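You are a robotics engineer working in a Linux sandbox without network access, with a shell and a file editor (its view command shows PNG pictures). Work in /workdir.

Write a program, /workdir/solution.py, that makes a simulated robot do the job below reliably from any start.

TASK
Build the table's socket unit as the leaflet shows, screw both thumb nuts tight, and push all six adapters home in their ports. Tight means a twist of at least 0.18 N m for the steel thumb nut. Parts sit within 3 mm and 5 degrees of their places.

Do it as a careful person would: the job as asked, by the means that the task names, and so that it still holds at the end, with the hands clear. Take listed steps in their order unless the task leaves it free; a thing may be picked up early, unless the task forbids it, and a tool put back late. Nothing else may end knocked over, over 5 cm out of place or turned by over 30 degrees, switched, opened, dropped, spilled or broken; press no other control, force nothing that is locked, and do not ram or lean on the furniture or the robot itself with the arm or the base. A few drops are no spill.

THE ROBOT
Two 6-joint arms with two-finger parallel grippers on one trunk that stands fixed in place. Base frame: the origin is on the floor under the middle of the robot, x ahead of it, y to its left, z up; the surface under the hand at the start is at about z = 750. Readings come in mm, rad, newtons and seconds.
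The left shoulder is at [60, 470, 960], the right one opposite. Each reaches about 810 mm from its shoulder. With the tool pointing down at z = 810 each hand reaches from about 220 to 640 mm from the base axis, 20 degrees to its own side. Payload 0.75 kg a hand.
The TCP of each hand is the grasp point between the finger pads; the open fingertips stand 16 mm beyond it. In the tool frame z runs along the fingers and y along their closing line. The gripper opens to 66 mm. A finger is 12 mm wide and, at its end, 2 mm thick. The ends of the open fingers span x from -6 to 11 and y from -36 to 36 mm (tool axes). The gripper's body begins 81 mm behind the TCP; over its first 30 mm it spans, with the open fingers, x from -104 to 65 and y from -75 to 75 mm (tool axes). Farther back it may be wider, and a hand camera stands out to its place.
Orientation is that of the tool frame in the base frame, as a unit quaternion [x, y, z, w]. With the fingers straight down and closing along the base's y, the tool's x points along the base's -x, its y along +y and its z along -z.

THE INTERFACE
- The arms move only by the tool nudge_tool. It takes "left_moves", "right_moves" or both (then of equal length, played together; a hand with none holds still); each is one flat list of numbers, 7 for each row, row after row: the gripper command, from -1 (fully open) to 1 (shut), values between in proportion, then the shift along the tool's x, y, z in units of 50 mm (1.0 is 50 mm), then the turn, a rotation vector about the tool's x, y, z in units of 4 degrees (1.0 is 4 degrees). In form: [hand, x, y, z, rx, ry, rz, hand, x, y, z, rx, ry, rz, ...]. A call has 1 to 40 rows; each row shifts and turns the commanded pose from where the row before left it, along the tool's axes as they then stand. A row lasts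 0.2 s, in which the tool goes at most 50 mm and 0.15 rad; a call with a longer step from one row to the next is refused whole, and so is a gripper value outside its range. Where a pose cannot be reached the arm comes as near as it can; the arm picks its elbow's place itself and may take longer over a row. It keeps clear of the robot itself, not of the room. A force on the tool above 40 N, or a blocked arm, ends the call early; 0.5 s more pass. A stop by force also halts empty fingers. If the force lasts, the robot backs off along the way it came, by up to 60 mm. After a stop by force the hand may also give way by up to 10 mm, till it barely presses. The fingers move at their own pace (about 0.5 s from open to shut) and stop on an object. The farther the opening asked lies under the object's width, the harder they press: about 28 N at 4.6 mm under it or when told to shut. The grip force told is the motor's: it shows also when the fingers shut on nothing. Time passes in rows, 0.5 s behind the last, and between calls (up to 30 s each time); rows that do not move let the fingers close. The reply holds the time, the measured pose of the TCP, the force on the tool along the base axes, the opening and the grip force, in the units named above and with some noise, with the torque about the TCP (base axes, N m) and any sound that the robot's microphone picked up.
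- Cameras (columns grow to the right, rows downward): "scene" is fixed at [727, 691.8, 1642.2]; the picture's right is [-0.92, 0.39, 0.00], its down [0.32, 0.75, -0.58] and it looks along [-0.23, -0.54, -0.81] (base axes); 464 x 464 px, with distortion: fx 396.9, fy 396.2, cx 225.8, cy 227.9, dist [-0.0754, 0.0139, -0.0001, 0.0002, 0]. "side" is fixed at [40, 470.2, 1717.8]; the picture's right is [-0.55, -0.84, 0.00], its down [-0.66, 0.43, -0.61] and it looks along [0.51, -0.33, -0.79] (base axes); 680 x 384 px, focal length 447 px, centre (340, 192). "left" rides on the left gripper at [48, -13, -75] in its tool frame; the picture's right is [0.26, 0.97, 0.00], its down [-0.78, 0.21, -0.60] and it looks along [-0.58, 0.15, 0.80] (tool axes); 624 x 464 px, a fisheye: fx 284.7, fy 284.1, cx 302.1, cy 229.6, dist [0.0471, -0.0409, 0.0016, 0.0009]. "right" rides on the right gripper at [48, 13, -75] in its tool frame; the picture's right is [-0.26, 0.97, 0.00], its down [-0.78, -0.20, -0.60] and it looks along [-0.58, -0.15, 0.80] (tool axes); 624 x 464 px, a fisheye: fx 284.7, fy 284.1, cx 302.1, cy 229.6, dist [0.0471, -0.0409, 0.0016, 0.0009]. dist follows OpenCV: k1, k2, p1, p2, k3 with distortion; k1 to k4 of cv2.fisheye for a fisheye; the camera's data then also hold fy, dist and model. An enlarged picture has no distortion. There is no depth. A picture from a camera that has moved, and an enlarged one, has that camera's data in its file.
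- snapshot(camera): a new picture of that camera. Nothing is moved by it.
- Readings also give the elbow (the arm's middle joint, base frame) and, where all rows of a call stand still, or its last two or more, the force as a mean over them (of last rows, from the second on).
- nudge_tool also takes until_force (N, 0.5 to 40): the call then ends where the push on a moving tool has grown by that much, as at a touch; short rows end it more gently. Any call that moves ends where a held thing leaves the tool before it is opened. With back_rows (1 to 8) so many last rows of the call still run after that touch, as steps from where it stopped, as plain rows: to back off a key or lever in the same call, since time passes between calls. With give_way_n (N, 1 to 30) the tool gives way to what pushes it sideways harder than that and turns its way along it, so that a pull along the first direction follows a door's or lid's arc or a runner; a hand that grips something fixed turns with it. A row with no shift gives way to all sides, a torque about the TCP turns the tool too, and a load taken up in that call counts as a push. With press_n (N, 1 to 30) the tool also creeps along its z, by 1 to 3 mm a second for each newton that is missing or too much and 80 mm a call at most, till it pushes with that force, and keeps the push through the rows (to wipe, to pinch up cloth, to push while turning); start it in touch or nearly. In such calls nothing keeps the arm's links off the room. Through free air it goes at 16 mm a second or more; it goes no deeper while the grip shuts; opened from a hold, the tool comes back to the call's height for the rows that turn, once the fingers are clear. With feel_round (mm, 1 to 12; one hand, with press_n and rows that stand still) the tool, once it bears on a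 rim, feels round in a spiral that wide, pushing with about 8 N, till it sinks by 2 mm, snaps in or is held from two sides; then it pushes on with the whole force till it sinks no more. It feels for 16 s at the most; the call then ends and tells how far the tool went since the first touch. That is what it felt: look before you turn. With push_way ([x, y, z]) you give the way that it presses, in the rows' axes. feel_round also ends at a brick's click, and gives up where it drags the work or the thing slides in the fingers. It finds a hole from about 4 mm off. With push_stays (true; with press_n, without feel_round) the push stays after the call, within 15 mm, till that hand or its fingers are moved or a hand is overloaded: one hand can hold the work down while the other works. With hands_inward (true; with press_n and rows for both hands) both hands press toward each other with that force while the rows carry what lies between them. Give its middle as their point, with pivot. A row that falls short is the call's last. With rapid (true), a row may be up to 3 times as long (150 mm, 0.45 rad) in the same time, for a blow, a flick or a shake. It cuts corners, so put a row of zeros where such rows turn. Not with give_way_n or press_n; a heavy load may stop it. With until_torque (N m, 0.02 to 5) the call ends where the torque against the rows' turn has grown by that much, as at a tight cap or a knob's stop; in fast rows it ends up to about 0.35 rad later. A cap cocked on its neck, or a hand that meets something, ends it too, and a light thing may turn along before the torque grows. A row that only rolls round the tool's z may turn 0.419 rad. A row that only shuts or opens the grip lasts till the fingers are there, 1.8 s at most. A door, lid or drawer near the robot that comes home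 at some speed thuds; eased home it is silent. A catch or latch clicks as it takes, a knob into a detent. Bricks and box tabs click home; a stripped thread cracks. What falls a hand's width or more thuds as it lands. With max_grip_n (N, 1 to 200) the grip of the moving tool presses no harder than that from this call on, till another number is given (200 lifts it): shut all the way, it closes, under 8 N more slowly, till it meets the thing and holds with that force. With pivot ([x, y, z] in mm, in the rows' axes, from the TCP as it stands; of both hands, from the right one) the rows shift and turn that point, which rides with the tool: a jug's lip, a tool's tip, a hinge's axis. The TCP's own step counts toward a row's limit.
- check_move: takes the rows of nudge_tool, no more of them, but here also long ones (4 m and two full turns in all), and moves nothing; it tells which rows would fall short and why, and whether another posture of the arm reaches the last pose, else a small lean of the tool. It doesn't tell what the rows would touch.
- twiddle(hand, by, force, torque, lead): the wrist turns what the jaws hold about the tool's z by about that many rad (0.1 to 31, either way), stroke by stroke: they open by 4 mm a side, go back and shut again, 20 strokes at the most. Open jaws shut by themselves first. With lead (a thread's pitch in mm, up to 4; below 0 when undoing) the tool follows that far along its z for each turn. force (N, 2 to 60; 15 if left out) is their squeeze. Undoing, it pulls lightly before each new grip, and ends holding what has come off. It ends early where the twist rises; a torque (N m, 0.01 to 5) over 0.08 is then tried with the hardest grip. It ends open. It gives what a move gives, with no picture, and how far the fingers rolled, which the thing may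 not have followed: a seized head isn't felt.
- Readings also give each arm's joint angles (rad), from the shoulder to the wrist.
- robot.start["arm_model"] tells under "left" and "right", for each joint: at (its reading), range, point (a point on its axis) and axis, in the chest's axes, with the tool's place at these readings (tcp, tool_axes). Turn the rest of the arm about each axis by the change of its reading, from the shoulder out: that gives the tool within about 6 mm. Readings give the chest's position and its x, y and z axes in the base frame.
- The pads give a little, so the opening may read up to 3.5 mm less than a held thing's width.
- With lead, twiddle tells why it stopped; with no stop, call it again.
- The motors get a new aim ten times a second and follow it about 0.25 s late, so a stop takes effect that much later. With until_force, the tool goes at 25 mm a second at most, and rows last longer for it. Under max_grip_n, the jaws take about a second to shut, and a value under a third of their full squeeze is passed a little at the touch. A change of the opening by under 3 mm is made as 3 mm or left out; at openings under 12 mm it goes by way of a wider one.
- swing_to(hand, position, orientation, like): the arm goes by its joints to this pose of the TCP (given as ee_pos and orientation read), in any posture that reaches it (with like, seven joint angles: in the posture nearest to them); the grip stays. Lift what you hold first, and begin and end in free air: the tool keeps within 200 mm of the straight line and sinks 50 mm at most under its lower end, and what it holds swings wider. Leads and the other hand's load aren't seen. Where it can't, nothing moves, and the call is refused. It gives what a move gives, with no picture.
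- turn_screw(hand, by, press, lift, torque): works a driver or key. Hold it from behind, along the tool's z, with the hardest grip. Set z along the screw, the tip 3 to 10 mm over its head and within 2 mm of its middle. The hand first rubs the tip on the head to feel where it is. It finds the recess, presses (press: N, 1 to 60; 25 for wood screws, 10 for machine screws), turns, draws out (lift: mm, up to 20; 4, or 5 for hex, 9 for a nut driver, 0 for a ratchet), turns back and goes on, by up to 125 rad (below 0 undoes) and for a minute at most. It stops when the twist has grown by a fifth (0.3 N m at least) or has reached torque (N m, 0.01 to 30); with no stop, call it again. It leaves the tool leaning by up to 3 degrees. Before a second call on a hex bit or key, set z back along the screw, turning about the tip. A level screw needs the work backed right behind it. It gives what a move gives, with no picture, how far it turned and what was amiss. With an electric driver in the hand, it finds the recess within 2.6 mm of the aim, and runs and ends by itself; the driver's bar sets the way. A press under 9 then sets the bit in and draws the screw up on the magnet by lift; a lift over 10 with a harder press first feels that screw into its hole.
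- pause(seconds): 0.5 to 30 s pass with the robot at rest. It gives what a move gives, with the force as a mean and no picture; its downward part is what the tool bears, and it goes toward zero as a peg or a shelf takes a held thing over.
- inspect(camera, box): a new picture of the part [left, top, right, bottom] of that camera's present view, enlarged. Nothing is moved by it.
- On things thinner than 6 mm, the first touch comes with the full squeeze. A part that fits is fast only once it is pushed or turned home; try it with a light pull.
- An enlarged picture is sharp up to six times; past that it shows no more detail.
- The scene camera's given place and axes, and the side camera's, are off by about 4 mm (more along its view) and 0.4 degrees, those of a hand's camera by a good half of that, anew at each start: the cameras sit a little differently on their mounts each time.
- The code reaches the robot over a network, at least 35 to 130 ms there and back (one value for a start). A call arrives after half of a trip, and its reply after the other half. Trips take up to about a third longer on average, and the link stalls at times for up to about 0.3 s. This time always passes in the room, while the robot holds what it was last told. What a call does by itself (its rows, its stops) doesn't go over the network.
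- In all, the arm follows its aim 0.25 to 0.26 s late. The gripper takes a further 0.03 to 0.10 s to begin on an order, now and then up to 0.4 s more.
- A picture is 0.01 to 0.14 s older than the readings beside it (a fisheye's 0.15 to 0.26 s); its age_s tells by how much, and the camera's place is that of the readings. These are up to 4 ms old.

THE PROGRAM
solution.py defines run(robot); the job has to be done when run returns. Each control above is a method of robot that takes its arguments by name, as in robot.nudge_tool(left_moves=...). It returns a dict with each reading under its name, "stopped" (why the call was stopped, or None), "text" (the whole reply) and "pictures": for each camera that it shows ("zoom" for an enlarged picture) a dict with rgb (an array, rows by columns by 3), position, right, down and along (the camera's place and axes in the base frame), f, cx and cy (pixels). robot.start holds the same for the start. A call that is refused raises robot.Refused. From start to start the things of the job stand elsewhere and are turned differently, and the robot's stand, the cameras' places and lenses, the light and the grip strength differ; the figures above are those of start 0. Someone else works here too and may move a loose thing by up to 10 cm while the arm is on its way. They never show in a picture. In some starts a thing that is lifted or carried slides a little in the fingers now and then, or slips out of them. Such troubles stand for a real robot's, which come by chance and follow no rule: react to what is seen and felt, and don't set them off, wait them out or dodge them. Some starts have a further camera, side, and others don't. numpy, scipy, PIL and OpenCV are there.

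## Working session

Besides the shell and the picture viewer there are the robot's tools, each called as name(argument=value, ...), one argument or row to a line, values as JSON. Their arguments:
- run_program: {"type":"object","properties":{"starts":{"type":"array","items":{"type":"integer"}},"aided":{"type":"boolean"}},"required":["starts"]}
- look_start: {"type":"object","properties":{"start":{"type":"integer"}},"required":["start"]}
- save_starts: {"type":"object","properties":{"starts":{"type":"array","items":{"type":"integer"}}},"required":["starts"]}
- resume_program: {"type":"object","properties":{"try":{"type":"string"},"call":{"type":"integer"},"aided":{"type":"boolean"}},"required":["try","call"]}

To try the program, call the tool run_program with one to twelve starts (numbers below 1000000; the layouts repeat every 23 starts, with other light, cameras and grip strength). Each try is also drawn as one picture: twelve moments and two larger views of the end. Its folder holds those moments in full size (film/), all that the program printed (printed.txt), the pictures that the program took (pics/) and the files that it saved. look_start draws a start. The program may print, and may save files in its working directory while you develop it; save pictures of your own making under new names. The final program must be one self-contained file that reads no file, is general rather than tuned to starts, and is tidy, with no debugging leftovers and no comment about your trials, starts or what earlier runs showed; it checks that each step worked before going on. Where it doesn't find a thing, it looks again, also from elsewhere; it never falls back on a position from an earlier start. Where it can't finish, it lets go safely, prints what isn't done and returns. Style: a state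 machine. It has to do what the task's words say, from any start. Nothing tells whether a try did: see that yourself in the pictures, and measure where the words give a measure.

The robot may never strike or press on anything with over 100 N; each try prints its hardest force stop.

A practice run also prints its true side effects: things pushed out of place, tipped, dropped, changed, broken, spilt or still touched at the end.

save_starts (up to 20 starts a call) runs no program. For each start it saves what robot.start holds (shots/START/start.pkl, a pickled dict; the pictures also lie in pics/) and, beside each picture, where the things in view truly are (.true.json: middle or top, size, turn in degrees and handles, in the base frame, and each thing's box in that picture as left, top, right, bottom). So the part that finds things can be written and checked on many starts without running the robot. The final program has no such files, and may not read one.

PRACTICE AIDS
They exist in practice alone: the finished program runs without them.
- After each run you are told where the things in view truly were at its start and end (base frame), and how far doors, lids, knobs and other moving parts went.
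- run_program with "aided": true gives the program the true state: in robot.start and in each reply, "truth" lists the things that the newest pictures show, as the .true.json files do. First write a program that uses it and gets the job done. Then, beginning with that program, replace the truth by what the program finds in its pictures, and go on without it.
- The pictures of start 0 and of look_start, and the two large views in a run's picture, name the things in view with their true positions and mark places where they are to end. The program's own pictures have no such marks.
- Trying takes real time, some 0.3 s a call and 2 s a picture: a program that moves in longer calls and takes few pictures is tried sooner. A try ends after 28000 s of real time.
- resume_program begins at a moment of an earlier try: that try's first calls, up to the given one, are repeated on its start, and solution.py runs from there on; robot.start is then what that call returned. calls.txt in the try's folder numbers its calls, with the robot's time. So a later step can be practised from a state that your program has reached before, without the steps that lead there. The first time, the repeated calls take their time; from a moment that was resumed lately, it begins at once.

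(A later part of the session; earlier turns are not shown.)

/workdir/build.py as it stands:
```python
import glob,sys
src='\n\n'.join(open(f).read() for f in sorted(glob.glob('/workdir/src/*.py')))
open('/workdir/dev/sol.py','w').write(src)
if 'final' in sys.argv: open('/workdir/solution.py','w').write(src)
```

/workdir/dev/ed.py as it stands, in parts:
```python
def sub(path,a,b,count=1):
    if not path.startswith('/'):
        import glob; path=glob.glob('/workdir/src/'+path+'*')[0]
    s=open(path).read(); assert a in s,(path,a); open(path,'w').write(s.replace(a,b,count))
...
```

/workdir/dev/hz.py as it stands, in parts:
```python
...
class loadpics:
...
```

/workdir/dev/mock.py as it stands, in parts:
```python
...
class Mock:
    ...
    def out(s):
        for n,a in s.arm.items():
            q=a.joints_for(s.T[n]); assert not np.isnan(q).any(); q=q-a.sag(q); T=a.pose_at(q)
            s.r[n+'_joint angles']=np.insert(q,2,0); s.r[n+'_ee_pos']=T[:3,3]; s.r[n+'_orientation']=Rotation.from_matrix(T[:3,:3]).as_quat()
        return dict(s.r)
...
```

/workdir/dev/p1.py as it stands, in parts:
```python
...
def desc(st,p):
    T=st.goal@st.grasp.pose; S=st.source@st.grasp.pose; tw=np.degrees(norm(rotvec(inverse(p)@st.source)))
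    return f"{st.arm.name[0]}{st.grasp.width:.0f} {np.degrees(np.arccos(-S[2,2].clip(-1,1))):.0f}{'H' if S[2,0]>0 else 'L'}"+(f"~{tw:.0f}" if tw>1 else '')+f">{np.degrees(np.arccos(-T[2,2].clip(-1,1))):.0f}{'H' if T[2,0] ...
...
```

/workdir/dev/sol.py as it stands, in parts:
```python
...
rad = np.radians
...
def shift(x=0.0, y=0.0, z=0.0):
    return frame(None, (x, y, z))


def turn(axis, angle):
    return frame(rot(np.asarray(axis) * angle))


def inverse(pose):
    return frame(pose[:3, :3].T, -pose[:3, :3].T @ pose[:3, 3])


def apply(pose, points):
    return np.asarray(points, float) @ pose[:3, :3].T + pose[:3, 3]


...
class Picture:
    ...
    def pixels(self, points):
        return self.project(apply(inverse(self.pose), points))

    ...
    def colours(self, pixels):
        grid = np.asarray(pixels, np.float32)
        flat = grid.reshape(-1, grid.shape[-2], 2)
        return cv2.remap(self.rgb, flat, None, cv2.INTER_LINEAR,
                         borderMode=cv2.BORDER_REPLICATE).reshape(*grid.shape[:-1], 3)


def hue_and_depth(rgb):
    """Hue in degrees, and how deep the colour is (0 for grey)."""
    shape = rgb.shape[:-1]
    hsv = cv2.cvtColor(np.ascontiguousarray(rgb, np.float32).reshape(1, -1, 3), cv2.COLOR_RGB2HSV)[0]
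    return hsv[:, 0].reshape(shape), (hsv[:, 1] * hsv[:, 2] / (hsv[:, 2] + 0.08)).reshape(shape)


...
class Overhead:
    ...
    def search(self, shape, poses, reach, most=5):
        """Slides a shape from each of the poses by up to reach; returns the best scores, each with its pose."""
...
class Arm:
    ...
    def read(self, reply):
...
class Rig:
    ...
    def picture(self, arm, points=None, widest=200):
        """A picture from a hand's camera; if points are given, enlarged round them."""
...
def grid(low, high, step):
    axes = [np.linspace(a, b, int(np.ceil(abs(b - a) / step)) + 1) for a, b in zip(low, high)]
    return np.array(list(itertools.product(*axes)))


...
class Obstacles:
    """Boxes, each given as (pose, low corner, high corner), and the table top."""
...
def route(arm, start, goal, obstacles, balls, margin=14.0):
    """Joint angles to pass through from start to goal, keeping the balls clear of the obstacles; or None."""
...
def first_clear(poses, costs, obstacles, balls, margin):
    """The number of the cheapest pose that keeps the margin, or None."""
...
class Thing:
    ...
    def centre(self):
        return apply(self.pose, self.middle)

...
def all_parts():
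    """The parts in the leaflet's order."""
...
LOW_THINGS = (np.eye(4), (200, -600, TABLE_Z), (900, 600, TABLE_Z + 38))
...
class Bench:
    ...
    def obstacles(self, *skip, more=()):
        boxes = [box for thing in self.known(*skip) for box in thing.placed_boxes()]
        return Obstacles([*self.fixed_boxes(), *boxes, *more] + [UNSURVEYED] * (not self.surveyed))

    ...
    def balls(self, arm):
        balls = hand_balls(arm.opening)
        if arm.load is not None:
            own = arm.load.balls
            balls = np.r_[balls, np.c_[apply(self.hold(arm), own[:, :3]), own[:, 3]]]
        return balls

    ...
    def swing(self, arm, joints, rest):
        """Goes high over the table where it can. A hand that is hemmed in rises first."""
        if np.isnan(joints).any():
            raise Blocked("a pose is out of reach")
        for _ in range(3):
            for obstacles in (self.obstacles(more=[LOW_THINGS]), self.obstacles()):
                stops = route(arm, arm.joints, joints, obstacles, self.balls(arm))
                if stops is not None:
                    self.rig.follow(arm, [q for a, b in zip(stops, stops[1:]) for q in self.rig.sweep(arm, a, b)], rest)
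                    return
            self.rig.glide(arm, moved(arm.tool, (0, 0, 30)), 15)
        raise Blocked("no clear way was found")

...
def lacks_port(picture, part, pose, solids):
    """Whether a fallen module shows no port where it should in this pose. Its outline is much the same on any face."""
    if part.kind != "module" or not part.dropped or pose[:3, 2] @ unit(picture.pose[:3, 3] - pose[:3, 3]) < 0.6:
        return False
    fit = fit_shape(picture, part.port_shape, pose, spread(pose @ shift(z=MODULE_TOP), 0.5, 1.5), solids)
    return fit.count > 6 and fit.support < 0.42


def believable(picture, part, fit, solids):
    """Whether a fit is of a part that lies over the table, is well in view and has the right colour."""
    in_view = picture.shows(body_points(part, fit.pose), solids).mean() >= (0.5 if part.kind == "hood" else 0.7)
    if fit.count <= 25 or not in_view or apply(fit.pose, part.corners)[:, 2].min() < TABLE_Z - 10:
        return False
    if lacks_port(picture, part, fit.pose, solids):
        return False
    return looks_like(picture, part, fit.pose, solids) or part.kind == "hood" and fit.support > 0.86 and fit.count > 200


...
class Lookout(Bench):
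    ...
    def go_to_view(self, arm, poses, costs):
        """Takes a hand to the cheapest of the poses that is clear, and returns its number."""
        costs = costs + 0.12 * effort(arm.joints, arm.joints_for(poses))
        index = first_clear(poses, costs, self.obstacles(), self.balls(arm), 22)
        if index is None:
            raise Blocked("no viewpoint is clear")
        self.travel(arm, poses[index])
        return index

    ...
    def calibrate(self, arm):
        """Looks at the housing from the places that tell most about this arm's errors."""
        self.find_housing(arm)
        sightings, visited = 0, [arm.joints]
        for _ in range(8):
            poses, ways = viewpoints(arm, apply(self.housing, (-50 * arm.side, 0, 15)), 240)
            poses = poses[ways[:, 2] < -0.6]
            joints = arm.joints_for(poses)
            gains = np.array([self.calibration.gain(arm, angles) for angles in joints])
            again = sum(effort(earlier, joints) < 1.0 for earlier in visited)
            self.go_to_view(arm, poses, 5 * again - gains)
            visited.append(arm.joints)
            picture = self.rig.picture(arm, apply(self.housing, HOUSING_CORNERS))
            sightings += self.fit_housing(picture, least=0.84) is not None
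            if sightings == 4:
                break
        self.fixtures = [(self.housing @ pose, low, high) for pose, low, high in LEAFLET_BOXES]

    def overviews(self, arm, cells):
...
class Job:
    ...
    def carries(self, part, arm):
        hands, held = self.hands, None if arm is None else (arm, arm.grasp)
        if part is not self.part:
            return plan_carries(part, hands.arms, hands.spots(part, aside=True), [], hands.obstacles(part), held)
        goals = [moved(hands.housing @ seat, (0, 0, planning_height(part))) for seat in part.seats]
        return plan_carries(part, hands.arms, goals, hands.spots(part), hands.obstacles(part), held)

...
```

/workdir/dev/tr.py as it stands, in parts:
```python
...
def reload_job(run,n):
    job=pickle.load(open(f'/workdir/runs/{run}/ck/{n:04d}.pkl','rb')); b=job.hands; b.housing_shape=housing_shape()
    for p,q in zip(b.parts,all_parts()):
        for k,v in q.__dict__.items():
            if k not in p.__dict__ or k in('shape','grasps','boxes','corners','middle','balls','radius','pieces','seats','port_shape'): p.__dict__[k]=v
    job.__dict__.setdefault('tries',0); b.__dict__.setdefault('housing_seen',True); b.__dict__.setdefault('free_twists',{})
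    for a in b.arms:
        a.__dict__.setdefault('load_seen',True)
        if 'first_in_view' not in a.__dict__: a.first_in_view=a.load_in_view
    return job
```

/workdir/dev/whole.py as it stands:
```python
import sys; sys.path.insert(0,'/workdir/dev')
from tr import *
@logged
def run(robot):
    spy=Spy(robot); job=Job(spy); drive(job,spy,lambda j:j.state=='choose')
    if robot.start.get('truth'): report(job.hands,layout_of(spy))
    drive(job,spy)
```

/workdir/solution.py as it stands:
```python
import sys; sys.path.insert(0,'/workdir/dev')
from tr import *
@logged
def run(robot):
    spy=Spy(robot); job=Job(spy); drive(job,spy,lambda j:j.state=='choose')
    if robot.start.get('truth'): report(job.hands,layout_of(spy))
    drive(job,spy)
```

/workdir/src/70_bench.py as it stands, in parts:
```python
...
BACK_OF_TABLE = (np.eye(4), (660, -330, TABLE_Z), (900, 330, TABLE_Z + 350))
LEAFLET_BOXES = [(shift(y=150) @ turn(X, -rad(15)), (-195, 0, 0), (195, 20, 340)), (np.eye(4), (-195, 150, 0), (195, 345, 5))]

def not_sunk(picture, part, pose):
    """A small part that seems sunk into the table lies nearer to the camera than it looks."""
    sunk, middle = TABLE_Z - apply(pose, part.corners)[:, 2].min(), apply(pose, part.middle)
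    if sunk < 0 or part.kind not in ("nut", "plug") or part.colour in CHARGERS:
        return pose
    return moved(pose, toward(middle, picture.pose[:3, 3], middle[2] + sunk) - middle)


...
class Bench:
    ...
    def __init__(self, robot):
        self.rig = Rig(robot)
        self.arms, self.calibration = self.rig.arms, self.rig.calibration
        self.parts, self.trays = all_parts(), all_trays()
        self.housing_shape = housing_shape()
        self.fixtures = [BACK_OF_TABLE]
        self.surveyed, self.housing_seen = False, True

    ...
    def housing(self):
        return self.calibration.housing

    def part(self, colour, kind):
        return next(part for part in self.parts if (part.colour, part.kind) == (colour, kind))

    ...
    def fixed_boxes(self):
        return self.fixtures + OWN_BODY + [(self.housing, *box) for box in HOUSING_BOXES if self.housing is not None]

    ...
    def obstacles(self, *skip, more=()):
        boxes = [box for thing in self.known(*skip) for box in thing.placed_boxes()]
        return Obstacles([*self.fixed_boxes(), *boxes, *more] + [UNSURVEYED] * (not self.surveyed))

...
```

View /workdir/v/m.png

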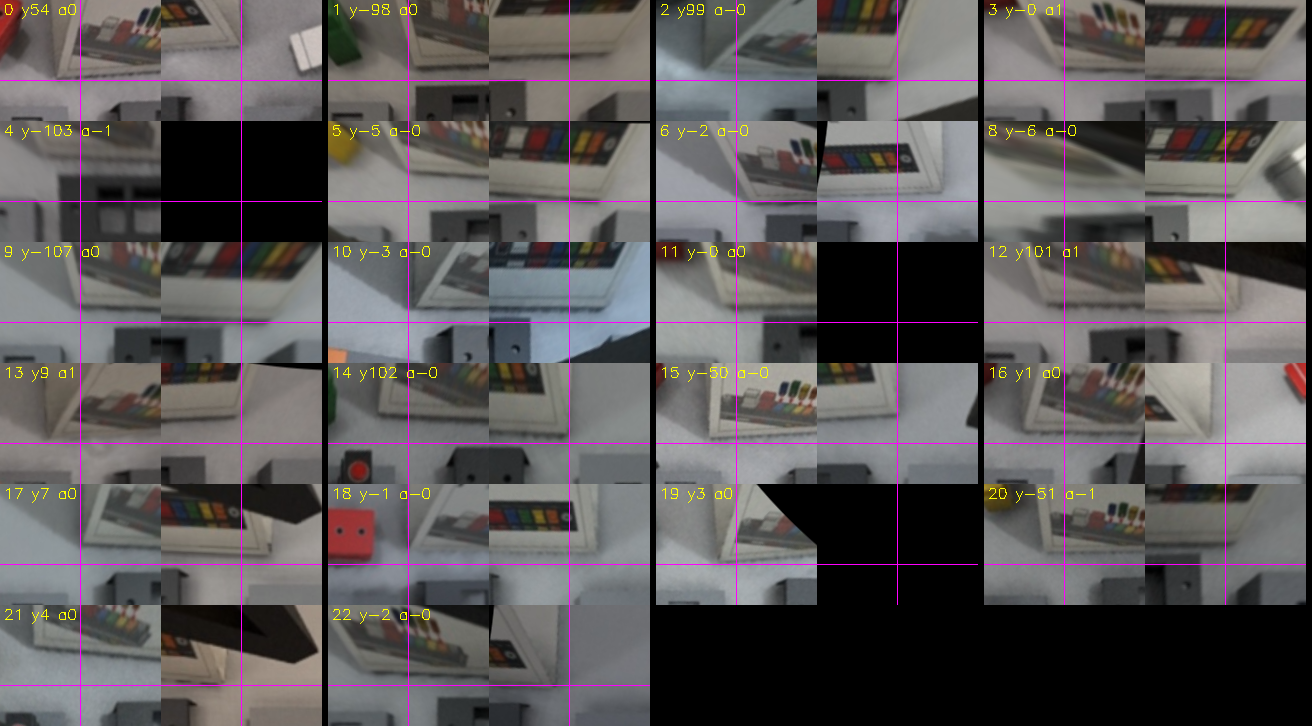

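```bash
cd /workdir/dev && cat > n9.py <<'E'
"gleam of accepted nuts"
from tr import *
import re
for run in sorted(os.listdir('/workdir/runs')):
    if run[:3] not in('038','039','040','041') or not os.path.exists(f'/workdir/runs/{run}/pics.pkl'): continue
    lines=open(f'/workdir/runs/{run}/log.txt').read().split('\n'); L=None; out=[]
    for k,l in enumerate(lines):
        m=re.search(r"identify steel.*nut', array\(\[(.*?)\]\), (\d+)",l)
        if not m: continue
        c=np.array([float(x) for x in m[1].split(',')]); j=k-1
        while '#' not in lines[j]: j-=1
        i=int(re.search(r'#(\d+)',lines[j])[1]); L=L or loadpics(run); P=L[i]
        nut=all_parts()[8]
        pts=c+np.array([p for p in grid((-9,-9,-4),(9,9,4),0.7)]); v=P.colours(P.pixels(pts)[None])[0]
        val=v.mean(1); hue,dep=hue_and_depth(v)
        out.append(f"{'S' if 60<int(m[2])<130 else 'u'}{'!' if c[0]>670 and abs(c[1])<320 else ''}{np.percentile(val,98):.2f}/{np.percentile(val,5):.2f}")
    print(run[-9:],*out)
E
python3 n9.py
```

```text
_start117
_start118
_start119
_start120
_start121
_start123
_start124
_start125
_start126
_start127
_start128
_start129
_start200 u1.79/0.20 u2.27/0.32 u1.95/0.19 u2.41/0.35 u1.89/0.27 u1.71/0.29 u1.81/0.21 u1.78/0.28 u2.01/0.23 u1.88/0.23 u2.42/0.26 u2.02/0.25 u1.99/0.19 u1.76/0.22 u1.93/0.21 u1.74/0.28 u1.97/0.31 u1.76/0.21 u2.34/0.26 u2.25/0.26 u1.90/0.23 u2.03/0.22 u1.92/0.22 u1.91/0.25 u2.02/0.19 u1.94/0.20 u1.73/0.23
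_start201 u1.55/0.48 u2.25/0.37 u1.67/0.34 u2.48/0.68 u2.00/0.23 u2.42/0.28
_start202 u1.77/0.18 u1.71/0.22 u2.00/0.22 u2.60/0.29 u1.84/0.25 u1.93/0.23
_start203 u1.40/0.24 u1.45/0.23 u1.49/0.21 u1.84/0.22 u1.44/0.25 u1.37/0.21 u1.80/0.36 u1.96/0.58
_start204 u1.72/0.13 u1.97/0.35 u2.12/0.31 u2.45/0.22 S1.53/0.35 S1.60/0.29
_start205 u1.75/0.21 u1.51/0.13 u2.36/0.65 u1.70/0.20
_start206 u2.05/0.23 u1.52/0.09 u1.97/0.19 u2.23/0.22
_start207 u1.98/0.24 S!1.10/0.45 u2.06/0.28 u1.77/0.28 u2.18/0.30 u2.21/0.18 u2.34/0.20
_start208 u1.95/0.32 u1.88/0.24 u2.22/0.65 u1.84/0.21 u2.27/0.16 u1.42/0.14 u1.59/0.52 u1.59/0.28
_start209 u1.97/0.25 S2.17/0.50 S1.83/0.27 u1.97/0.25 S0.36/0.17 S!0.98/0.39 S!0.80/0.41
_start210 u1.35/0.53 u2.20/0.29 u2.27/0.32 u2.29/0.25
_start211 u1.66/0.12 u1.97/0.32 u2.24/0.30 u2.42/0.27 u1.93/0.23 u1.96/0.46 u1.87/0.17 u2.00/0.22 u1.62/0.22 u2.21/0.27 u1.86/0.21
_start212 u1.46/0.19 u2.22/0.33 u2.02/0.21 u2.33/0.27
_start213 u2.22/0.22 u1.74/0.21 u2.27/0.21 u2.44/0.25 S1.98/0.20 S2.42/0.34 S!0.63/0.18 S1.04/0.12 S!0.97/0.19
_start214 u2.13/0.37 u!1.59/0.13 u!1.73/0.16 u2.12/0.34
_start215 u1.56/0.11 u1.94/0.20 u1.63/0.24 u2.36/0.33 u1.70/0.22 u1.63/0.23 u1.58/0.23 u2.00/0.22
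_start216 u1.92/0.31 u1.98/0.26 u2.37/0.27 u1.85/0.17 u1.94/0.27 u2.17/0.26
_start217 u1.50/0.46 u2.31/0.34 u1.80/0.20 u1.86/0.29
_start130 S!1.06/0.44 u2.51/0.28 S!0.85/0.43 u2.10/0.23 S!0.76/0.44 S!0.90/0.43 S!0.96/0.41 u2.53/0.40 u2.29/0.24 S2.51/0.57 S2.30/0.52 u1.80/0.27 u1.93/0.30
_start131 u1.41/0.32 u1.48/0.23 u1.43/0.23 u1.86/0.30
_start132 u2.09/0.23 u2.14/0.30 u1.85/0.20 u2.48/0.27
_start133 u1.68/0.20 u1.86/0.22 u1.76/0.24 u2.47/0.62
_start134 u2.23/0.34 u1.87/0.26 u1.92/0.20 u2.48/0.30
_start135 u1.94/0.29 u1.72/0.23 u2.28/0.27 u2.29/0.30 S1.61/0.44 S1.70/0.39 u1.46/0.28 u1.68/0.25 S1.72/0.41 S2.02/0.44
_start136 u2.14/0.36 u1.52/0.18 u2.24/0.66 u1.73/0.20
_start137 u1.44/0.47 u2.20/0.23 u1.97/0.14 u2.50/0.35
_start138 u2.22/0.23 u2.30/0.52 u2.48/0.31 u2.02/0.34
_start139 u2.09/0.32 u1.93/0.25 u2.80/0.56 u2.12/0.32
_start140 u1.90/0.27 S1.76/0.40 u1.95/0.33 S2.09/0.27
_start141 u1.75/0.23 u2.17/0.31 u2.18/0.31 u2.18/0.30
```

```bash
cd /workdir/dev && cat ed.py p3.py p4.py; cat ../src/60_plan.py ../src/50_room.py
```

```text
def sub(path,a,b,count=1):
    if not path.startswith('/'):
        import glob; path=glob.glob('/workdir/src/'+path+'*')[0]
    s=open(path).read(); assert a in s,(path,a); open(path,'w').write(s.replace(a,b,count))
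def cut(path,a,b,new):
    "replace from marker a up to (not including) marker b; b=None: to the end"
    if not path.startswith('/'):
        import glob; path=glob.glob('/workdir/src/'+path+'*')[0]
    s=open(path).read(); i=s.index(a); j=len(s) if b is None else s.index(b,i+1); open(path,'w').write(s[:i]+new+s[j:])
"plan all remaining parts from a checkpoint: p3.py run:ck ..."
from tr import *
from p1 import desc
for a in sys.argv[1:]:
    run,ck=a.split(':'); job=reload_job(run,int(ck)); b=job.hands; out=[]; tm=0
    for p in b.parts:
        if p.in_housing is None and p.pose is not None:
            job.part=p; t=time.time(); plan=job.carries(p,None); tm=max(tm,time.time()-t)
            out.append(p.colour[:3]+p.kind[0].upper()+' '+('|'.join(desc(s,q) for s,q in zip(plan,[p.pose]+[s.goal for s in plan])) if plan else 'NONE!!!'))
        p.pose=b.housing@p.seats[0]; p.in_housing=p.seats[0]
    print(a,b.housing[:2,3].round(),'%.1fs'%tm,'; '.join(out),flush=True)
"plan whole layouts with a shifted stand: p4.py dx dy layouts..."
from tr import *
from mock import Mock
from p1 import desc
dx,dy=map(float,sys.argv[1:3])
for i in map(int,sys.argv[3:]):
    job=Job(Mock(i)); b=job.hands; fill(b,i); S=shift(dx,dy)
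    b.calibration.restart(S@b.housing); b.fixtures=[(b.housing@p,l,h) for p,l,h in LEAFLET_BOXES]
    for p in b.parts+b.trays:
        if p.pose is not None: p.pose=S@p.pose
    out=[]
    for p in b.parts:
        job.part=p; plan=job.carries(p,None)
        if not plan: out.append(f'{p.name} NONE at {p.pose[:2,3].round()}')
        elif len(plan)>2 or p.kind=='hood': out.append(p.name+' '+'|'.join(desc(s,q) for s,q in zip(plan,[p.pose]+[s.goal for s in plan])))
        p.pose=b.housing@p.seats[0]; p.in_housing=p.seats[0]
        if p.kind=='nut':
            try: arm,tools=b.stroke_for(p); t=np.degrees(np.arccos(-tools[0,2,2])); out+=[f'stroke {len(tools)} t{t:.0f}']*bool(t>12 or len(tools)<13)
            except Trouble as e: out.append(str(e))
    print(i,'; '.join(out),flush=True)
# ---------------------------------------------------------------- planning how a part gets to its place

HOVER, LIFT = 50.0, 45.0
SPARE_ROOM = 0.02
Step = namedtuple("Step", "part arm grasp source goal last")
Step.__doc__ = """One carry of a part: the arm and its grasp, the part's pose once the fingers have shut on it,
its pose afterwards, and whether that is the last of its chain."""


def ways_in_and_out(tools):
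    """For each tool pose: itself, backed off along the fingers, and lifted."""
    backed = [tools @ shift(z=-distance) for distance in (0, 12, 28, HOVER)]
    lifted = [shift(z=height) @ tools for height in (15, LIFT)]
    return np.stack(backed + lifted, 1)


def finger_room(obstacles, own, tool, width, leaving=False):
    """The best play for each finger beside a part, and the gap that the hand then has on its way.

    A hand that is only leaving the part needs less play."""
    bonus = 3.0 * leaving
    poses = ways_in_and_out(tool[None])[0]
    lifted = obstacles.gaps(poses[4:], hand_balls(width), 12).min()
    best = (-np.inf, 0.0)
    for play in (11.0, 7.0, 4.0, 1.5):
        if min(play + bonus, lifted) > best[0]:
            balls = hand_balls(min(width + 2 * play, FULL_OPENING))
            near = min(play, own.gaps(poses[:3], balls, 12).min()) + bonus
            best = max(best, (min(obstacles.gaps(poses[:4], balls, 12).min(), near, lifted), play))
    return best[1], best[0]


def own_obstacle(part, pose):
    return Obstacles([(pose, low, high) for low, high in part.pieces], table=False)


class Stance:
    """What each grasp costs an arm on a part in one pose. Gaps are worked out when they are asked for."""

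    def __init__(self, arm, grasps, pose, obstacles, own, seated=False, extra=0.0, spare=0.0):
        self.arm, self.grasps, self.pose, self.obstacles, self.own, self.seated = arm, grasps, pose, obstacles, own, seated
        self.tools = pose @ np.array([grasp.pose for grasp in grasps])
        slope = np.degrees(np.arccos(np.clip(-self.tools[:, 2, 2], -1, 1)))
        tips = self.tools[:, 2, :3] @ FINGERTIPS[:, :3].T + self.tools[:, 2, 3:] - FINGERTIPS[:, 3]
        likely = (slope < 66) & (tips.min(1) > TABLE_Z + 0.6 - 1.5 * seated)
        room = np.full(len(grasps), -1.0)
        room[likely] = arm.room_left(ways_in_and_out(self.tools[likely])).min(1)
        cramped = 1.5 * np.exp(-room / 0.1) + 2.0 * seated * np.exp(-room / 0.03)
        self.costs = np.where(room > -spare, extra + cramped + (slope / 60) ** 4, np.inf)
        self.checked = ~np.isfinite(self.costs)

    def check(self, index):
        """Adds the cost of a tight gap; tells whether that had been done before."""
        if self.checked[index]:
            return True
        _, gap = finger_room(self.obstacles, self.own, self.tools[index], self.grasps[index].width, self.seated)
        gap += 1.5 * self.seated
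        self.costs[index] += 6 * np.exp(-gap / 1.5) if gap > 0.6 else np.inf
        self.checked[index] = True
        return False


def still_possible(arm, grasp, pose, obstacles, own, seated=False):
    """Whether a planned grasp can be kept on a part in this pose; it may use up the plan's margins."""
    tool = pose @ grasp.pose
    return (arm.room_left(ways_in_and_out(tool[None])).min() > -SPARE_ROOM
            and finger_room(obstacles, own, tool, grasp.width, seated)[1] > -0.5 - 2.0 * seated)


def distrust(part, grasp):
    """The cost of being like grasps that have failed on this part."""
    return sum(3 * np.exp(-(angle_between(grasp.pose[:3, 2], failed.pose[:3, 2]) / rad(15)) ** 2)
               for failed in part.failed_grasps
               if failed.width == grasp.width and norm(grasp.pose[:3, 3] - failed.pose[:3, 3]) < 15)


def twisted_poses(part):
    """Poses into which shutting fingers can turn a part, each with its cost."""
    if part.kind == "nut":
        return [(part.pose @ turn(Z, rad(angle)), 0.0) for angle in (range(0, 360, 15) if part.pose[2, 2] < -0.7 else (0, 5, 10))]
    if part.kind == "hood":
        rims = [shift(0, side * (HOOD_Y - HOOD_RIM / 2), HOOD_TOP - 3) for side in (-1, 1)]
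        return [(part.pose, 0.0)] + [
            (part.pose @ rim @ turn(X, -np.sign(rim[1, 3]) * rad(angle)) @ inverse(rim), (angle / 20) ** 2)
            for rim in rims for angle in (10, 18, 25)]
    slender = part.kind == "plug" and part.colour not in CHARGERS and abs(part.pose[2, 2]) < 0.5
    angles = [0] + [side * angle for angle in (7, 14, 21, 30, 40)[:5 if slender else 3] for side in (-1, 1)]
    return [(part.turned(part.pose, Z, rad(angle)), (angle / 11) ** 2) for angle in angles]


def plan_carries(part, arms, goals, spots, obstacles, held=None):
    """The cheapest chain of carries from where the part lies to one of the goals, by way of the spots.

    If the part is in a hand already, held is that arm with its grasp, which may use up the joints' spare room."""
    grasps = part.grasps + ([held[1]] if held else [])
    own = np.array([grasp.cost for grasp in grasps])

    def place(pose, true_pose, **options):
        return [Stance(arm, grasps, pose, obstacles, own_obstacle(part, true_pose), **options) for arm in arms]

    def table(places):
        return np.array([[stance.costs for stance in stances] for stances in places], np.float32).reshape(len(places), -1)

    if held:
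        starts = [place(np.eye(4), np.eye(4))]
        for stance in starts[0]:
            stance.costs[:], stance.checked[:] = np.inf, True
        starts[0][arms.index(held[0])].costs[-1] = 0
    else:
        doubts = np.array([distrust(part, grasp) for grasp in grasps])
        pads, starts = np.array([apply(grasp.pose, (0, 0, PAD)) for grasp in grasps]), []
        for pose, cost in twisted_poses(part):
            about_pads = np.linalg.norm(apply(pose, pads) - apply(part.pose, pads), axis=1) < 4.2
            starts.append(place(pose, part.pose, extra=np.where(about_pads, cost + doubts, np.inf)))
    spare = SPARE_ROOM * (np.arange(len(grasps)) >= len(part.grasps))
    ends = [place(goal, goal, seated=True, spare=spare) for goal in goals]
    stops, best = [], (np.inf, None)
    for count, good_enough in enumerate((0.0, 10.0, 14.0, 40.0), 1):
        if best[0] < good_enough or (count > 1 and not spots):
            break
        if count == 2:
            stops = [place(spot, spot) for spot in spots]
        layers = [starts] + [stops] * (count - 1) + [ends]
        while True:
            total, trail = np.zeros(len(starts)), []
            for k in range(count):
                picked = total[:, None] + table(layers[k])
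                weights = np.tile(own, len(arms)) * (1.0 if k == count - 1 else 0.3) + 4.0
                sums = picked.min(0) + weights + table(layers[k + 1])
                total = sums.min(1)
                trail.append((sums.argmin(1), picked.argmin(0)))
            if not total.min() < best[0]:
                break
            index, steps, sure = int(total.argmin()), [], True
            for k in reversed(range(count)):
                choice = trail[k][0][index]
                side, number = divmod(int(choice), len(grasps))
                target = layers[k + 1][index][side]
                index = trail[k][1][choice]
                source = layers[k][index][side]
                sure &= source.check(number) & target.check(number)
                steps.insert(0, Step(part, arms[side], grasps[number], source.pose, target.pose, k == count - 1))
            if sure:
                best = (total.min(), steps)
                break
    return best[1]
# ---------------------------------------------------------------- keeping clear of things

def grid(low, high, step):
    axes = [np.linspace(a, b, int(np.ceil(abs(b - a) / step)) + 1) for a, b in zip(low, high)]
    return np.array(list(itertools.product(*axes)))


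def balls_filling(low, high, radius):
    """Rows (x, y, z, radius) of balls that line a box from inside."""
    low, high = np.add(low, 0.8 * radius), np.subtract(high, 0.8 * radius)
    points = grid(low, np.maximum(low, high), 1.3 * radius)
    points = points[(np.isclose(points, low) | np.isclose(points, np.maximum(low, high))).any(1)]
    return np.c_[points, np.full(len(points), radius)]


def finger_balls():
    """One finger, its y counted outward from half the opening."""
    levels = [16, -39, -50, -60, -81]
    outline = np.array([(-5.5, 6.5, 0, 2.5), (-20, 19, 3, 20), (-24, 28, 5.5, 23), (-25, 29, 6, 23), (-19, 19, 7, 23)])
    balls = []
    for z in (15, 12, 9, 6, 2, -2, -7, -12, -18, -25, -33, -42, -52, -63, -74):
        x0, x1, y0, y1 = (np.interp(-z, -np.array(levels), column) for column in outline.T)
        radius = (y1 - y0) / 2
        for x in np.linspace(x0 + radius, x1 - radius, int(np.ceil((x1 - x0) / max(1.5 * radius, 3.5)))):
            balls.append((x, (y0 + y1) / 2, z, radius))
    return np.array(balls)


FINGER_BALLS = finger_balls()
FINGERTIPS = FINGER_BALLS[FINGER_BALLS[:, 2] > 10]
BODY_BALLS = np.concatenate([
    balls_filling((-28, -75, -105), (28, 75, -81), 10), balls_filling((43, -26, -98), (66, 26, -69), 8),
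    balls_filling((-116, -32, -138), (-62, 32, -83), 12), balls_filling((-70, -30, -150), (50, 30, -95), 20),
    balls_filling((-45, -50, -235), (45, 50, -105), 28)])


def hand_balls(opening):
    finger = FINGER_BALLS + (0, opening / 2, 0, 0)
    return np.concatenate([finger, finger * (1, -1, 1, 1), BODY_BALLS])


def box_balls(pose, low, high, radius=3.0):
    balls = balls_filling(low, high, min(radius, 0.5 * np.subtract(high, low).min()))
    return np.c_[apply(pose, balls[:, :3]), balls[:, 3]]


class Obstacles:
    """Boxes, each given as (pose, low corner, high corner), and the table top."""

    def __init__(self, boxes, table=True):
        self.table = table
        self.halves = [np.subtract(high, low) / 2 for _, low, high in boxes]
        self.inward = [inverse(pose @ shift(*np.add(low, high) / 2)) for pose, low, high in boxes]

    def gaps(self, poses, balls, enough=30.0):
        """For each pose, the least gap between the balls that ride with it and any obstacle, up to enough."""
        poses = np.reshape(poses, (-1, 4, 4))
        points = balls[:, :3] @ poses[:, :3, :3].transpose(0, 2, 1) + poses[:, None, :3, 3]
        radii = np.broadcast_to(balls[:, 3], points.shape[:2])
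        lowest = points[..., 2] - radii
        gaps = np.minimum(lowest.min(1) - TABLE_Z, enough) if self.table else np.full(len(poses), enough)
        owner = np.broadcast_to(np.arange(len(poses))[:, None], radii.shape).ravel()
        points, radii, lowest = points.reshape(-1, 3), radii.ravel(), lowest.ravel()
        for inward, half in zip(self.inward, self.halves):
            top = inverse(inward)[2, 3] + np.abs(inward[:3, 2]) @ half
            near = np.nonzero(lowest < top + enough)[0]
            beyond = np.abs(apply(inward, points[near])) - half
            close = beyond.max(1) < enough + radii[near]
            beyond, near = beyond[close], near[close]
            distance = np.linalg.norm(np.maximum(beyond, 0), axis=1) + np.minimum(beyond.max(1), 0)
            np.minimum.at(gaps, owner[near], distance - radii[near])
        return gaps


def route(arm, start, goal, obstacles, balls, margin=14.0):
    """Joint angles to pass through from start to goal, keeping the balls clear of the obstacles; or None."""
    end_gaps = obstacles.gaps([arm.pose_at(start), arm.pose_at(goal)], balls)

    def clear(a, b):
        count = int(np.abs(b - a) @ (30, 30, 25, 10, 12, 8)) + 3
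        poses = np.array([arm.pose_at(a + (b - a) * part) for part in np.linspace(0, 1, count)])
        need = np.full(count, margin)
        for end, gap in zip((start, goal), end_gaps):
            away = np.linalg.norm(poses[:, :3, 3] - arm.pose_at(end)[:3, 3], axis=1)
            need = np.minimum(need, gap - 1 + 0.1 * away)
        return (obstacles.gaps(poses, balls) >= need).all()

    def raised(joints, amount):
        return np.maximum(joints - amount * np.array([0, 1.0, -0.35, 0, -0.5, 0]), JOINT_LOW)

    def drawn_in(joints):
        return np.r_[joints[0], 0.0, 1.55, 0.0, 1.45, joints[5]]

    ways = [[]]
    for amount in (0.1, 0.2, 0.35):
        ways += [[raised((start + goal) / 2, amount)], [raised(start, amount), raised(goal, amount)]]
    for amount in (0.1, 0.25):
        ways.append([raised(start, amount), drawn_in(start), drawn_in(goal), raised(goal, amount)])
    for way in ways:
        stops = [start, *way, goal]
        if all(clear(a, b) for a, b in zip(stops, stops[1:])):
            return stops
    return None


VIEW_TURNS = np.array([hand_pointing(rad(yaw), rad(tilt)) @ turn(X, rad(lean))
                       for yaw in range(0, 360, 15) for tilt in range(-55, 46, 10) for lean in (-20, 0, 20)])


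def viewpoints(arm, target, distance, upward=0.15):
    """Tool poses within reach from which the camera has the target a little above its middle."""
    cameras = VIEW_TURNS @ arm.mount
    ways = unit(cameras[:, :3, 2] - upward * cameras[:, :3, 1])
    cameras[:, :3, 3] = target - distance * ways
    poses = cameras @ inverse(arm.mount)
    keep = arm.room_left(poses) > 0.05
    return poses[keep], ways[keep]


def effort(start, joints):
    """About how many seconds it takes to go from the joint angles start to others."""
    return np.linalg.norm((joints - start) * (2.6, 2.4, 1.9, 1.4, 1.4, 1.4), axis=-1)


def first_clear(poses, costs, obstacles, balls, margin):
    """The number of the cheapest pose that keeps the margin, or None."""
    order = np.argsort(costs)
    order = order[np.isfinite(costs[order])]
    for first in range(0, len(order), 12):
        batch = order[first:first + 12]
        good = batch[obstacles.gaps(poses[batch], balls, margin + 1) >= margin]
        if len(good):
            return good[0]
    return None
```

```bash
cd /workdir/dev && python3 - <<'E'
from ed import *
sub('70',"""

def not_sunk(""","""LEAFLET_LEEWAY = [(shift(y=160) @ turn(X, -rad(15)), (-240, 0, 60), (240, 20, 340))]


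def not_sunk(""")
sub('70',"        self.fixtures = [BACK_OF_TABLE]\n","        self.fixtures, self.leeway = [BACK_OF_TABLE], []\n")
sub('70',"Obstacles([*self.fixed_boxes(), *boxes, *more]","Obstacles([*self.fixed_boxes(), *self.leeway, *boxes, *more]")
sub('75',"""        self.fixtures = [(self.housing @ pose, low, high) for pose, low, high in LEAFLET_BOXES]
""","""        self.fixtures, self.leeway = ([(self.housing @ pose, low, high) for pose, low, high in boxes]
                                      for boxes in (LEAFLET_BOXES, LEAFLET_LEEWAY))
""")
sub('75','''def believable(''','''def gleams(picture, point):
    """Whether there are glints round a point, as on steel but not on the leaflet's drawing of it."""
    values = picture.colours(picture.pixels(point + grid((-9, -9, -4), (9, 9, 4), 1.0))[None]).mean(-1)
    return np.percentile(values, 98) > min(1.2, 235 / picture.table_colour.mean())


def believable(''')
sub('75','''    if lacks_port(picture, part, fit.pose, solids):
        return False
    return looks''','''    dull = part.kind == "nut" and fit.support < 0.88 and not gleams(picture, apply(fit.pose, part.middle))
    if dull or lacks_port(picture, part, fit.pose, solids):
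        return False
    return looks''')
sub('/workdir/dev/tr.py',"b.__dict__.setdefault('free_twists',{})","b.__dict__.setdefault('free_twists',{}); b.__dict__.setdefault('leeway',[])")
E
sed -n 10,18p ../src/70_bench.py; cd .. && python3 build.py && cd dev && cat > p5.py <<'E'
"plans with and without the leaflet's leeway"
from tr import *
from p1 import desc
runs={int(r.split('start')[1])%23:r for r in sorted(os.listdir('/workdir/runs')) if r[:3] in('038','040','041') and glob.glob(f'/workdir/runs/{r}/ck/*')}
for n in sorted(runs)[int(sys.argv[1])::2]:
    run=runs[n]; ck=int(os.path.basename(sorted(glob.glob(f'/workdir/runs/{run}/ck/*.pkl'))[0])[:4]); job=reload_job(run,ck); b=job.hands; out=[]
    H=b.fixtures[1][0]; lee=[(H@p,l,h) for p,l,h in LEAFLET_LEEWAY]
    for p in b.parts:
        if p.pose is not None and p.centre[0]>590 :
            res=[]
            for b.leeway in ([],lee):
                job.part=p; plan=job.carries(p,None)
                res.append('|'.join(desc(s,q) for s,q in zip(plan,[p.pose]+[s.goal for s in plan])) if plan else 'NONE!!!')
            if res[0]!=res[1]: out.append(f"{p.name} {apply(inverse(H),p.centre)[:2].round()} {res[0]} => {res[1]}")
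        p.pose=b.housing@p.seats[0]; p.in_housing=p.seats[0]
    print(n,run,*out,flush=True)
E
(python3 p5.py 0 > /tmp/a0 2>&1 & python3 p5.py 1 > /tmp/a1 2>&1; wait; cat /tmp/a0 /tmp/a1)
```

```text
LOW_THINGS = (np.eye(4), (200, -600, TABLE_Z), (900, 600, TABLE_Z + 38))
BACK_OF_TABLE = (np.eye(4), (660, -330, TABLE_Z), (900, 330, TABLE_Z + 350))
LEAFLET_BOXES = [(shift(y=150) @ turn(X, -rad(15)), (-195, 0, 0), (195, 20, 340)), (np.eye(4), (-195, 150, 0), (195, 345, 5))]
LEAFLET_LEEWAY = [(shift(y=160) @ turn(X, -rad(15)), (-240, 0, 60), (240, 20, 340))]


def not_sunk(picture, part, pose):
    """A small part that seems sunk into the table lies nearer to the camera than it looks."""
    sunk, middle = TABLE_Z - apply(pose, part.corners)[:, 2].min(), apply(pose, part.middle)
0 041_start138 white plug [275. 176.] r42 25L>25L|l36 40H>50L => r42 40L~7>40L|l36 30L>60H
2 041_start140 black module [-275.  234.] l45 34L~14>35L => NONE!!!
4 040_start211
6 040_start213
8 040_start215 white plug [266. 178.] r36 25L>25L|l36 40H>50L => r36 40L~14>40L|l36 40H>50L
10 040_start217 yellow module [-282.  258.] l23 45L>45L|r45 15H>15H => l23 50L>50L|r45 15L>15L
12 038_start127
14 038_start129
16 041_start131 red module [-295.  219.] l45 40L~14>40L => l41 40H~7>40H red plug [286. 217.] r42 35L~7>35L|r36 40H>50L => r42 40L~7>40L|r36 40H>50L
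18 041_start133
20 041_start135 yellow module [-263.  226.] l23 51L~7>50L|r45 5H>5H => NONE!!!
22 041_start137 black module [-297.  232.] l45 39L>40L => l45 44L~7>45L
1 041_start139 green module [-260.  190.] l23 50L~7>50L|r45 5H>5H => l45 51L~14>50L|r45 5L>5L
3 041_start141 red module [-264.  245.] l41 45L~14>45L => NONE!!!
5 040_start212 yellow module [-265.  209.] l45 35L>35L|r45 15L>15L => l39 50L~7>50L|r45 15L>15L
7 040_start214 black module [-255.  211.] l45 35L>35L => NONE!!! left nut [273. 212.] r26 39L>40L|l26 0L>0L => NONE!!!
9 040_start216
11 038_start126 red module [-270.  235.] l41 40L>40L => NONE!!!
13 038_start128
15 041_start130
17 041_start132
19 041_start134 white plug [280. 172.] r42 25L>25L|l36 40H>50L => r42 30L~7>30L|l36 40H>50L
21 041_start136
```

```bash
cd /workdir/dev && python3 - <<'E'
from ed import *
sub('70',"Obstacles([*self.fixed_boxes(), *self.leeway, *boxes, *more]","Obstacles([*self.fixed_boxes(), *boxes, *more]")
sub('70','''        """Goes high over the table where it can. A hand that is hemmed in rises first."""''','''        """Goes high over the table and wide of the leaflet where it can. A hand that is hemmed in rises first."""''')
sub('70',"""            for obstacles in (self.obstacles(more=[LOW_THINGS]), self.obstacles()):
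                stops = route(arm, arm.joints, joints, obstacles, self.balls(arm))""","""            for more in ([LOW_THINGS, *self.leeway], [LOW_THINGS], []):
                stops = route(arm, arm.joints, joints, self.obstacles(more=more), self.balls(arm))""")
sub('75',"index = first_clear(poses, costs, self.obstacles(), self.balls(arm), 22)","index = first_clear(poses, costs, self.obstacles(more=self.leeway), self.balls(arm), 22)")
E
cd .. && python3 build.py && cp dev/whole.py solution.py
```

```text
(no output)
```

run_program(
  starts=[153,145],
)

```text
start 153: the program ran to its end; ended at 1893 s after 1133 calls; force stops 0; side effects: none; picture: runs/042_start153/film.png
truly, at the start (base frame, mm): switch module middle [406.0, 22.0, 772.0], turned 122.0 degrees; mains module middle [420.0, 295.0, 776.0], turned -90.0 degrees; mains module middle [727.0, 247.0, 771.0], turned 139.0 degrees; data module middle [600.0, 310.0, 776.0], turned -90.0 degrees; video module middle [559.0, 142.0, 771.0], turned -91.0 degrees; network module middle [510.0, 300.0, 776.0], turned -90.0 degrees; audio module middle [600.0, 255.0, 776.0], turned -90.0 degrees; socket hood middle [607.0, -64.0, 760.0], turned -90.0 degrees; charger middle [420.0, -212.0, 761.0], turned -96.0 degrees; charger middle [374.0, -119.0, 761.0], turned 21.0 degrees; memory stick middle [500.0, -305.0, 790.0], turned -90.0 degrees; video receiver middle [555.0, -395.0, 795.0], turned -90.0 degrees; network adapter middle [605.0, -395.0, 788.0], turned -90.0 degrees; audio receiver middle [555.0, -305.0, 786.0], turned -90.0 degrees; steel thumb nut middle [665.0, -379.0, 758.0], turned 0.0 degrees; steel thumb nut middle [420.0, -390.0, 766.0], turned -90.0 degrees
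truly, at the end (base frame, mm): switch module middle [515.0, 60.0, 780.0], turned 90.0 degrees; mains module middle [514.0, 20.0, 779.0], turned 90.0 degrees; mains module middle [514.0, -29.0, 779.0], turned 90.0 degrees; data module middle [514.0, -68.0, 779.0], turned -90.0 degrees; video module middle [514.0, -99.0, 779.0], turned -90.0 degrees; network module middle [514.0, -130.0, 779.0], turned -90.0 degrees; audio module middle [514.0, -161.0, 779.0], turned -90.0 degrees; socket hood middle [514.0, -51.0, 783.0], turned -90.0 degrees; charger middle [514.0, 20.0, 812.0], turned 90.0 degrees; charger middle [514.0, -29.0, 812.0], turned 90.0 degrees; memory stick middle [514.0, -68.0, 815.0], turned -90.0 degrees; video receiver middle [514.0, -100.0, 820.0], turned -90.0 degrees; network adapter middle [514.0, -130.0, 813.0], turned -90.0 degrees; audio receiver middle [514.0, -161.0, 811.0], turned -91.0 degrees; steel thumb nut middle [515.0, 92.0, 801.0], turned 25.0 degrees; steel thumb nut middle [514.0, -193.0, 801.0], turned -18.0 degrees

start 145: the program ran to its end; ended at 1674 s after 1023 calls; force stops 0; side effects: none; picture: runs/042_start145/film.png
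truly, at the start (base frame, mm): switch module middle [724.0, 253.0, 772.0], turned -34.0 degrees; mains module middle [420.0, 345.0, 776.0], turned -90.0 degrees; mains module middle [510.0, 255.0, 776.0], turned -90.0 degrees; data module middle [600.0, 360.0, 776.0], turned -90.0 degrees; video module middle [370.0, 68.0, 771.0], turned -85.0 degrees; network module middle [723.0, 390.0, 771.0], turned 54.0 degrees; audio module middle [600.0, 305.0, 776.0], turned -90.0 degrees; socket hood middle [610.0, -1.0, 760.0], turned -91.0 degrees; charger middle [579.0, -183.0, 767.0], turned -178.0 degrees; charger middle [744.0, -365.0, 761.0], turned -17.0 degrees; memory stick middle [500.0, -255.0, 790.0], turned -90.0 degrees; video receiver middle [555.0, -345.0, 795.0], turned -90.0 degrees; network adapter middle [605.0, -345.0, 788.0], turned -90.0 degrees; audio receiver middle [555.0, -255.0, 786.0], turned -90.0 degrees; steel thumb nut middle [725.0, -273.0, 758.0], turned 92.0 degrees; steel thumb nut middle [420.0, -340.0, 766.0], turned -90.0 degrees
truly, at the end (base frame, mm): switch module middle [516.0, 109.0, 780.0], turned -90.0 degrees; mains module middle [516.0, 70.0, 779.0], turned 90.0 degrees; mains module middle [515.0, 21.0, 779.0], turned -90.0 degrees; data module middle [515.0, -19.0, 779.0], turned -90.0 degrees; video module middle [515.0, -50.0, 779.0], turned -90.0 degrees; network module middle [514.0, -81.0, 779.0], turned 90.0 degrees; audio module middle [514.0, -111.0, 779.0], turned -90.0 degrees; socket hood middle [514.0, 0.0, 783.0], turned -90.0 degrees; charger middle [516.0, 70.0, 812.0], turned 90.0 degrees; charger middle [515.0, 21.0, 812.0], turned 90.0 degrees; memory stick middle [515.0, -19.0, 816.0], turned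 -91.0 degrees; video receiver middle [515.0, -49.0, 821.0], turned -90.0 degrees; network adapter middle [514.0, -81.0, 814.0], turned -91.0 degrees; audio receiver middle [514.0, -111.0, 811.0], turned -91.0 degrees; steel thumb nut middle [516.0, 141.0, 801.0], turned 151.0 degrees; steel thumb nut middle [514.0, -144.0, 801.0], turned -108.0 degrees
```

```bash
cd /workdir/dev && cat st.py | head -30; for s in 153 145; do echo == $s; python3 st.py 042_start$s | cut -c1-220; grep -E "TROUBLE|PULL|TIGHTEN|real" ../runs/042_start$s/log.txt | cut -c1-120; done
```

```text
"st.py RUNprefix: per-run summary of inserts that needed more than one attempt, pulls, end"
import sys,re,glob
for f in sorted(glob.glob(f'/workdir/runs/{sys.argv[1]}*/log.txt'),key=lambda f:int(re.search(r'start(\d+)',f).group(1))):
    L=open(f).read().split('\n'); out=[]; cur=None; pulls=[]; t=0
    def close():
        if cur and (cur[2]>1 or cur[3]): out.append(f"{cur[0]}@{cur[1]:.0f}:{cur[2]}a{cur[3]}f")
    for l in L:
        m=re.match(r'\s*(\d+\.\d) ',l); t=float(m.group(1)) if m else t
        m=re.search(r'\] ([A-Z_]+) ?(\w+ \w+)?',l)
        if m and re.search(r'\[\d+\] [A-Z]',l):
            if cur: cur[2]-=1
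            close(); cur=[m.group(2).replace(' module','M').replace(' plug','P').replace(' nut','N'),t,0,0] if m.group(1)=='INSERT' else None
            if m.group(1)=='PRESS_HOME': out.append('HOME-'+m.group(2).split()[0])
            if m.group(1)=='TIGHTEN': pulls.append('|')
        if cur and '    seat ' in l: cur[2]+=1
        if cur and '    feel ' in l: cur[3]+=1
        m=re.search(r'PULL (-?\d+)',l)
        if m: pulls.append(m.group(1))
    print(f.split('/')[-2][4:],f'{t:.0f}s',' '.join(out),' PULLS',' '.join(pulls))
== 153
start153 1893s whiteM@192:1a1f redM@250:1a1f blueM@323:1a1f yellowM@474:1a1f orangeM@552:1a1f blueP@1696:2a0f greenP@1746:1a1f orangeP@1836:1a1f  PULLS | 32 26 | 30 23
 737.7 [474] TIGHTEN right nut 
 996.7   PULL 32 friction -1 
1004.8   PULL 26 friction -1 
1266.6 [757] TIGHTEN left nut 
1564.0   PULL 30 friction 4 
1583.1   PULL 23 friction 4 
real 2483 s
== 145
start145 1674s blackM@170:1a1f blueM@286:1a1f greenM@343:1a1f leftN@1003:1a1f blueP@1462:1a1f greenP@1504:2a1f yellowP@1559:1a1f orangeP@1600:2a1f  PULLS | 27 26 | 28 26
 639.4 [461] TIGHTEN right nut 
 915.7   PULL 27 friction 6 
 931.0   PULL 26 friction 6 
 935.9   TROUBLE no way was found to handle the left nut
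1030.9 [634] TIGHTEN left nut 
1265.1   PULL 28 friction 6 
1274.5   PULL 26 friction 6 
real 2295 s
```

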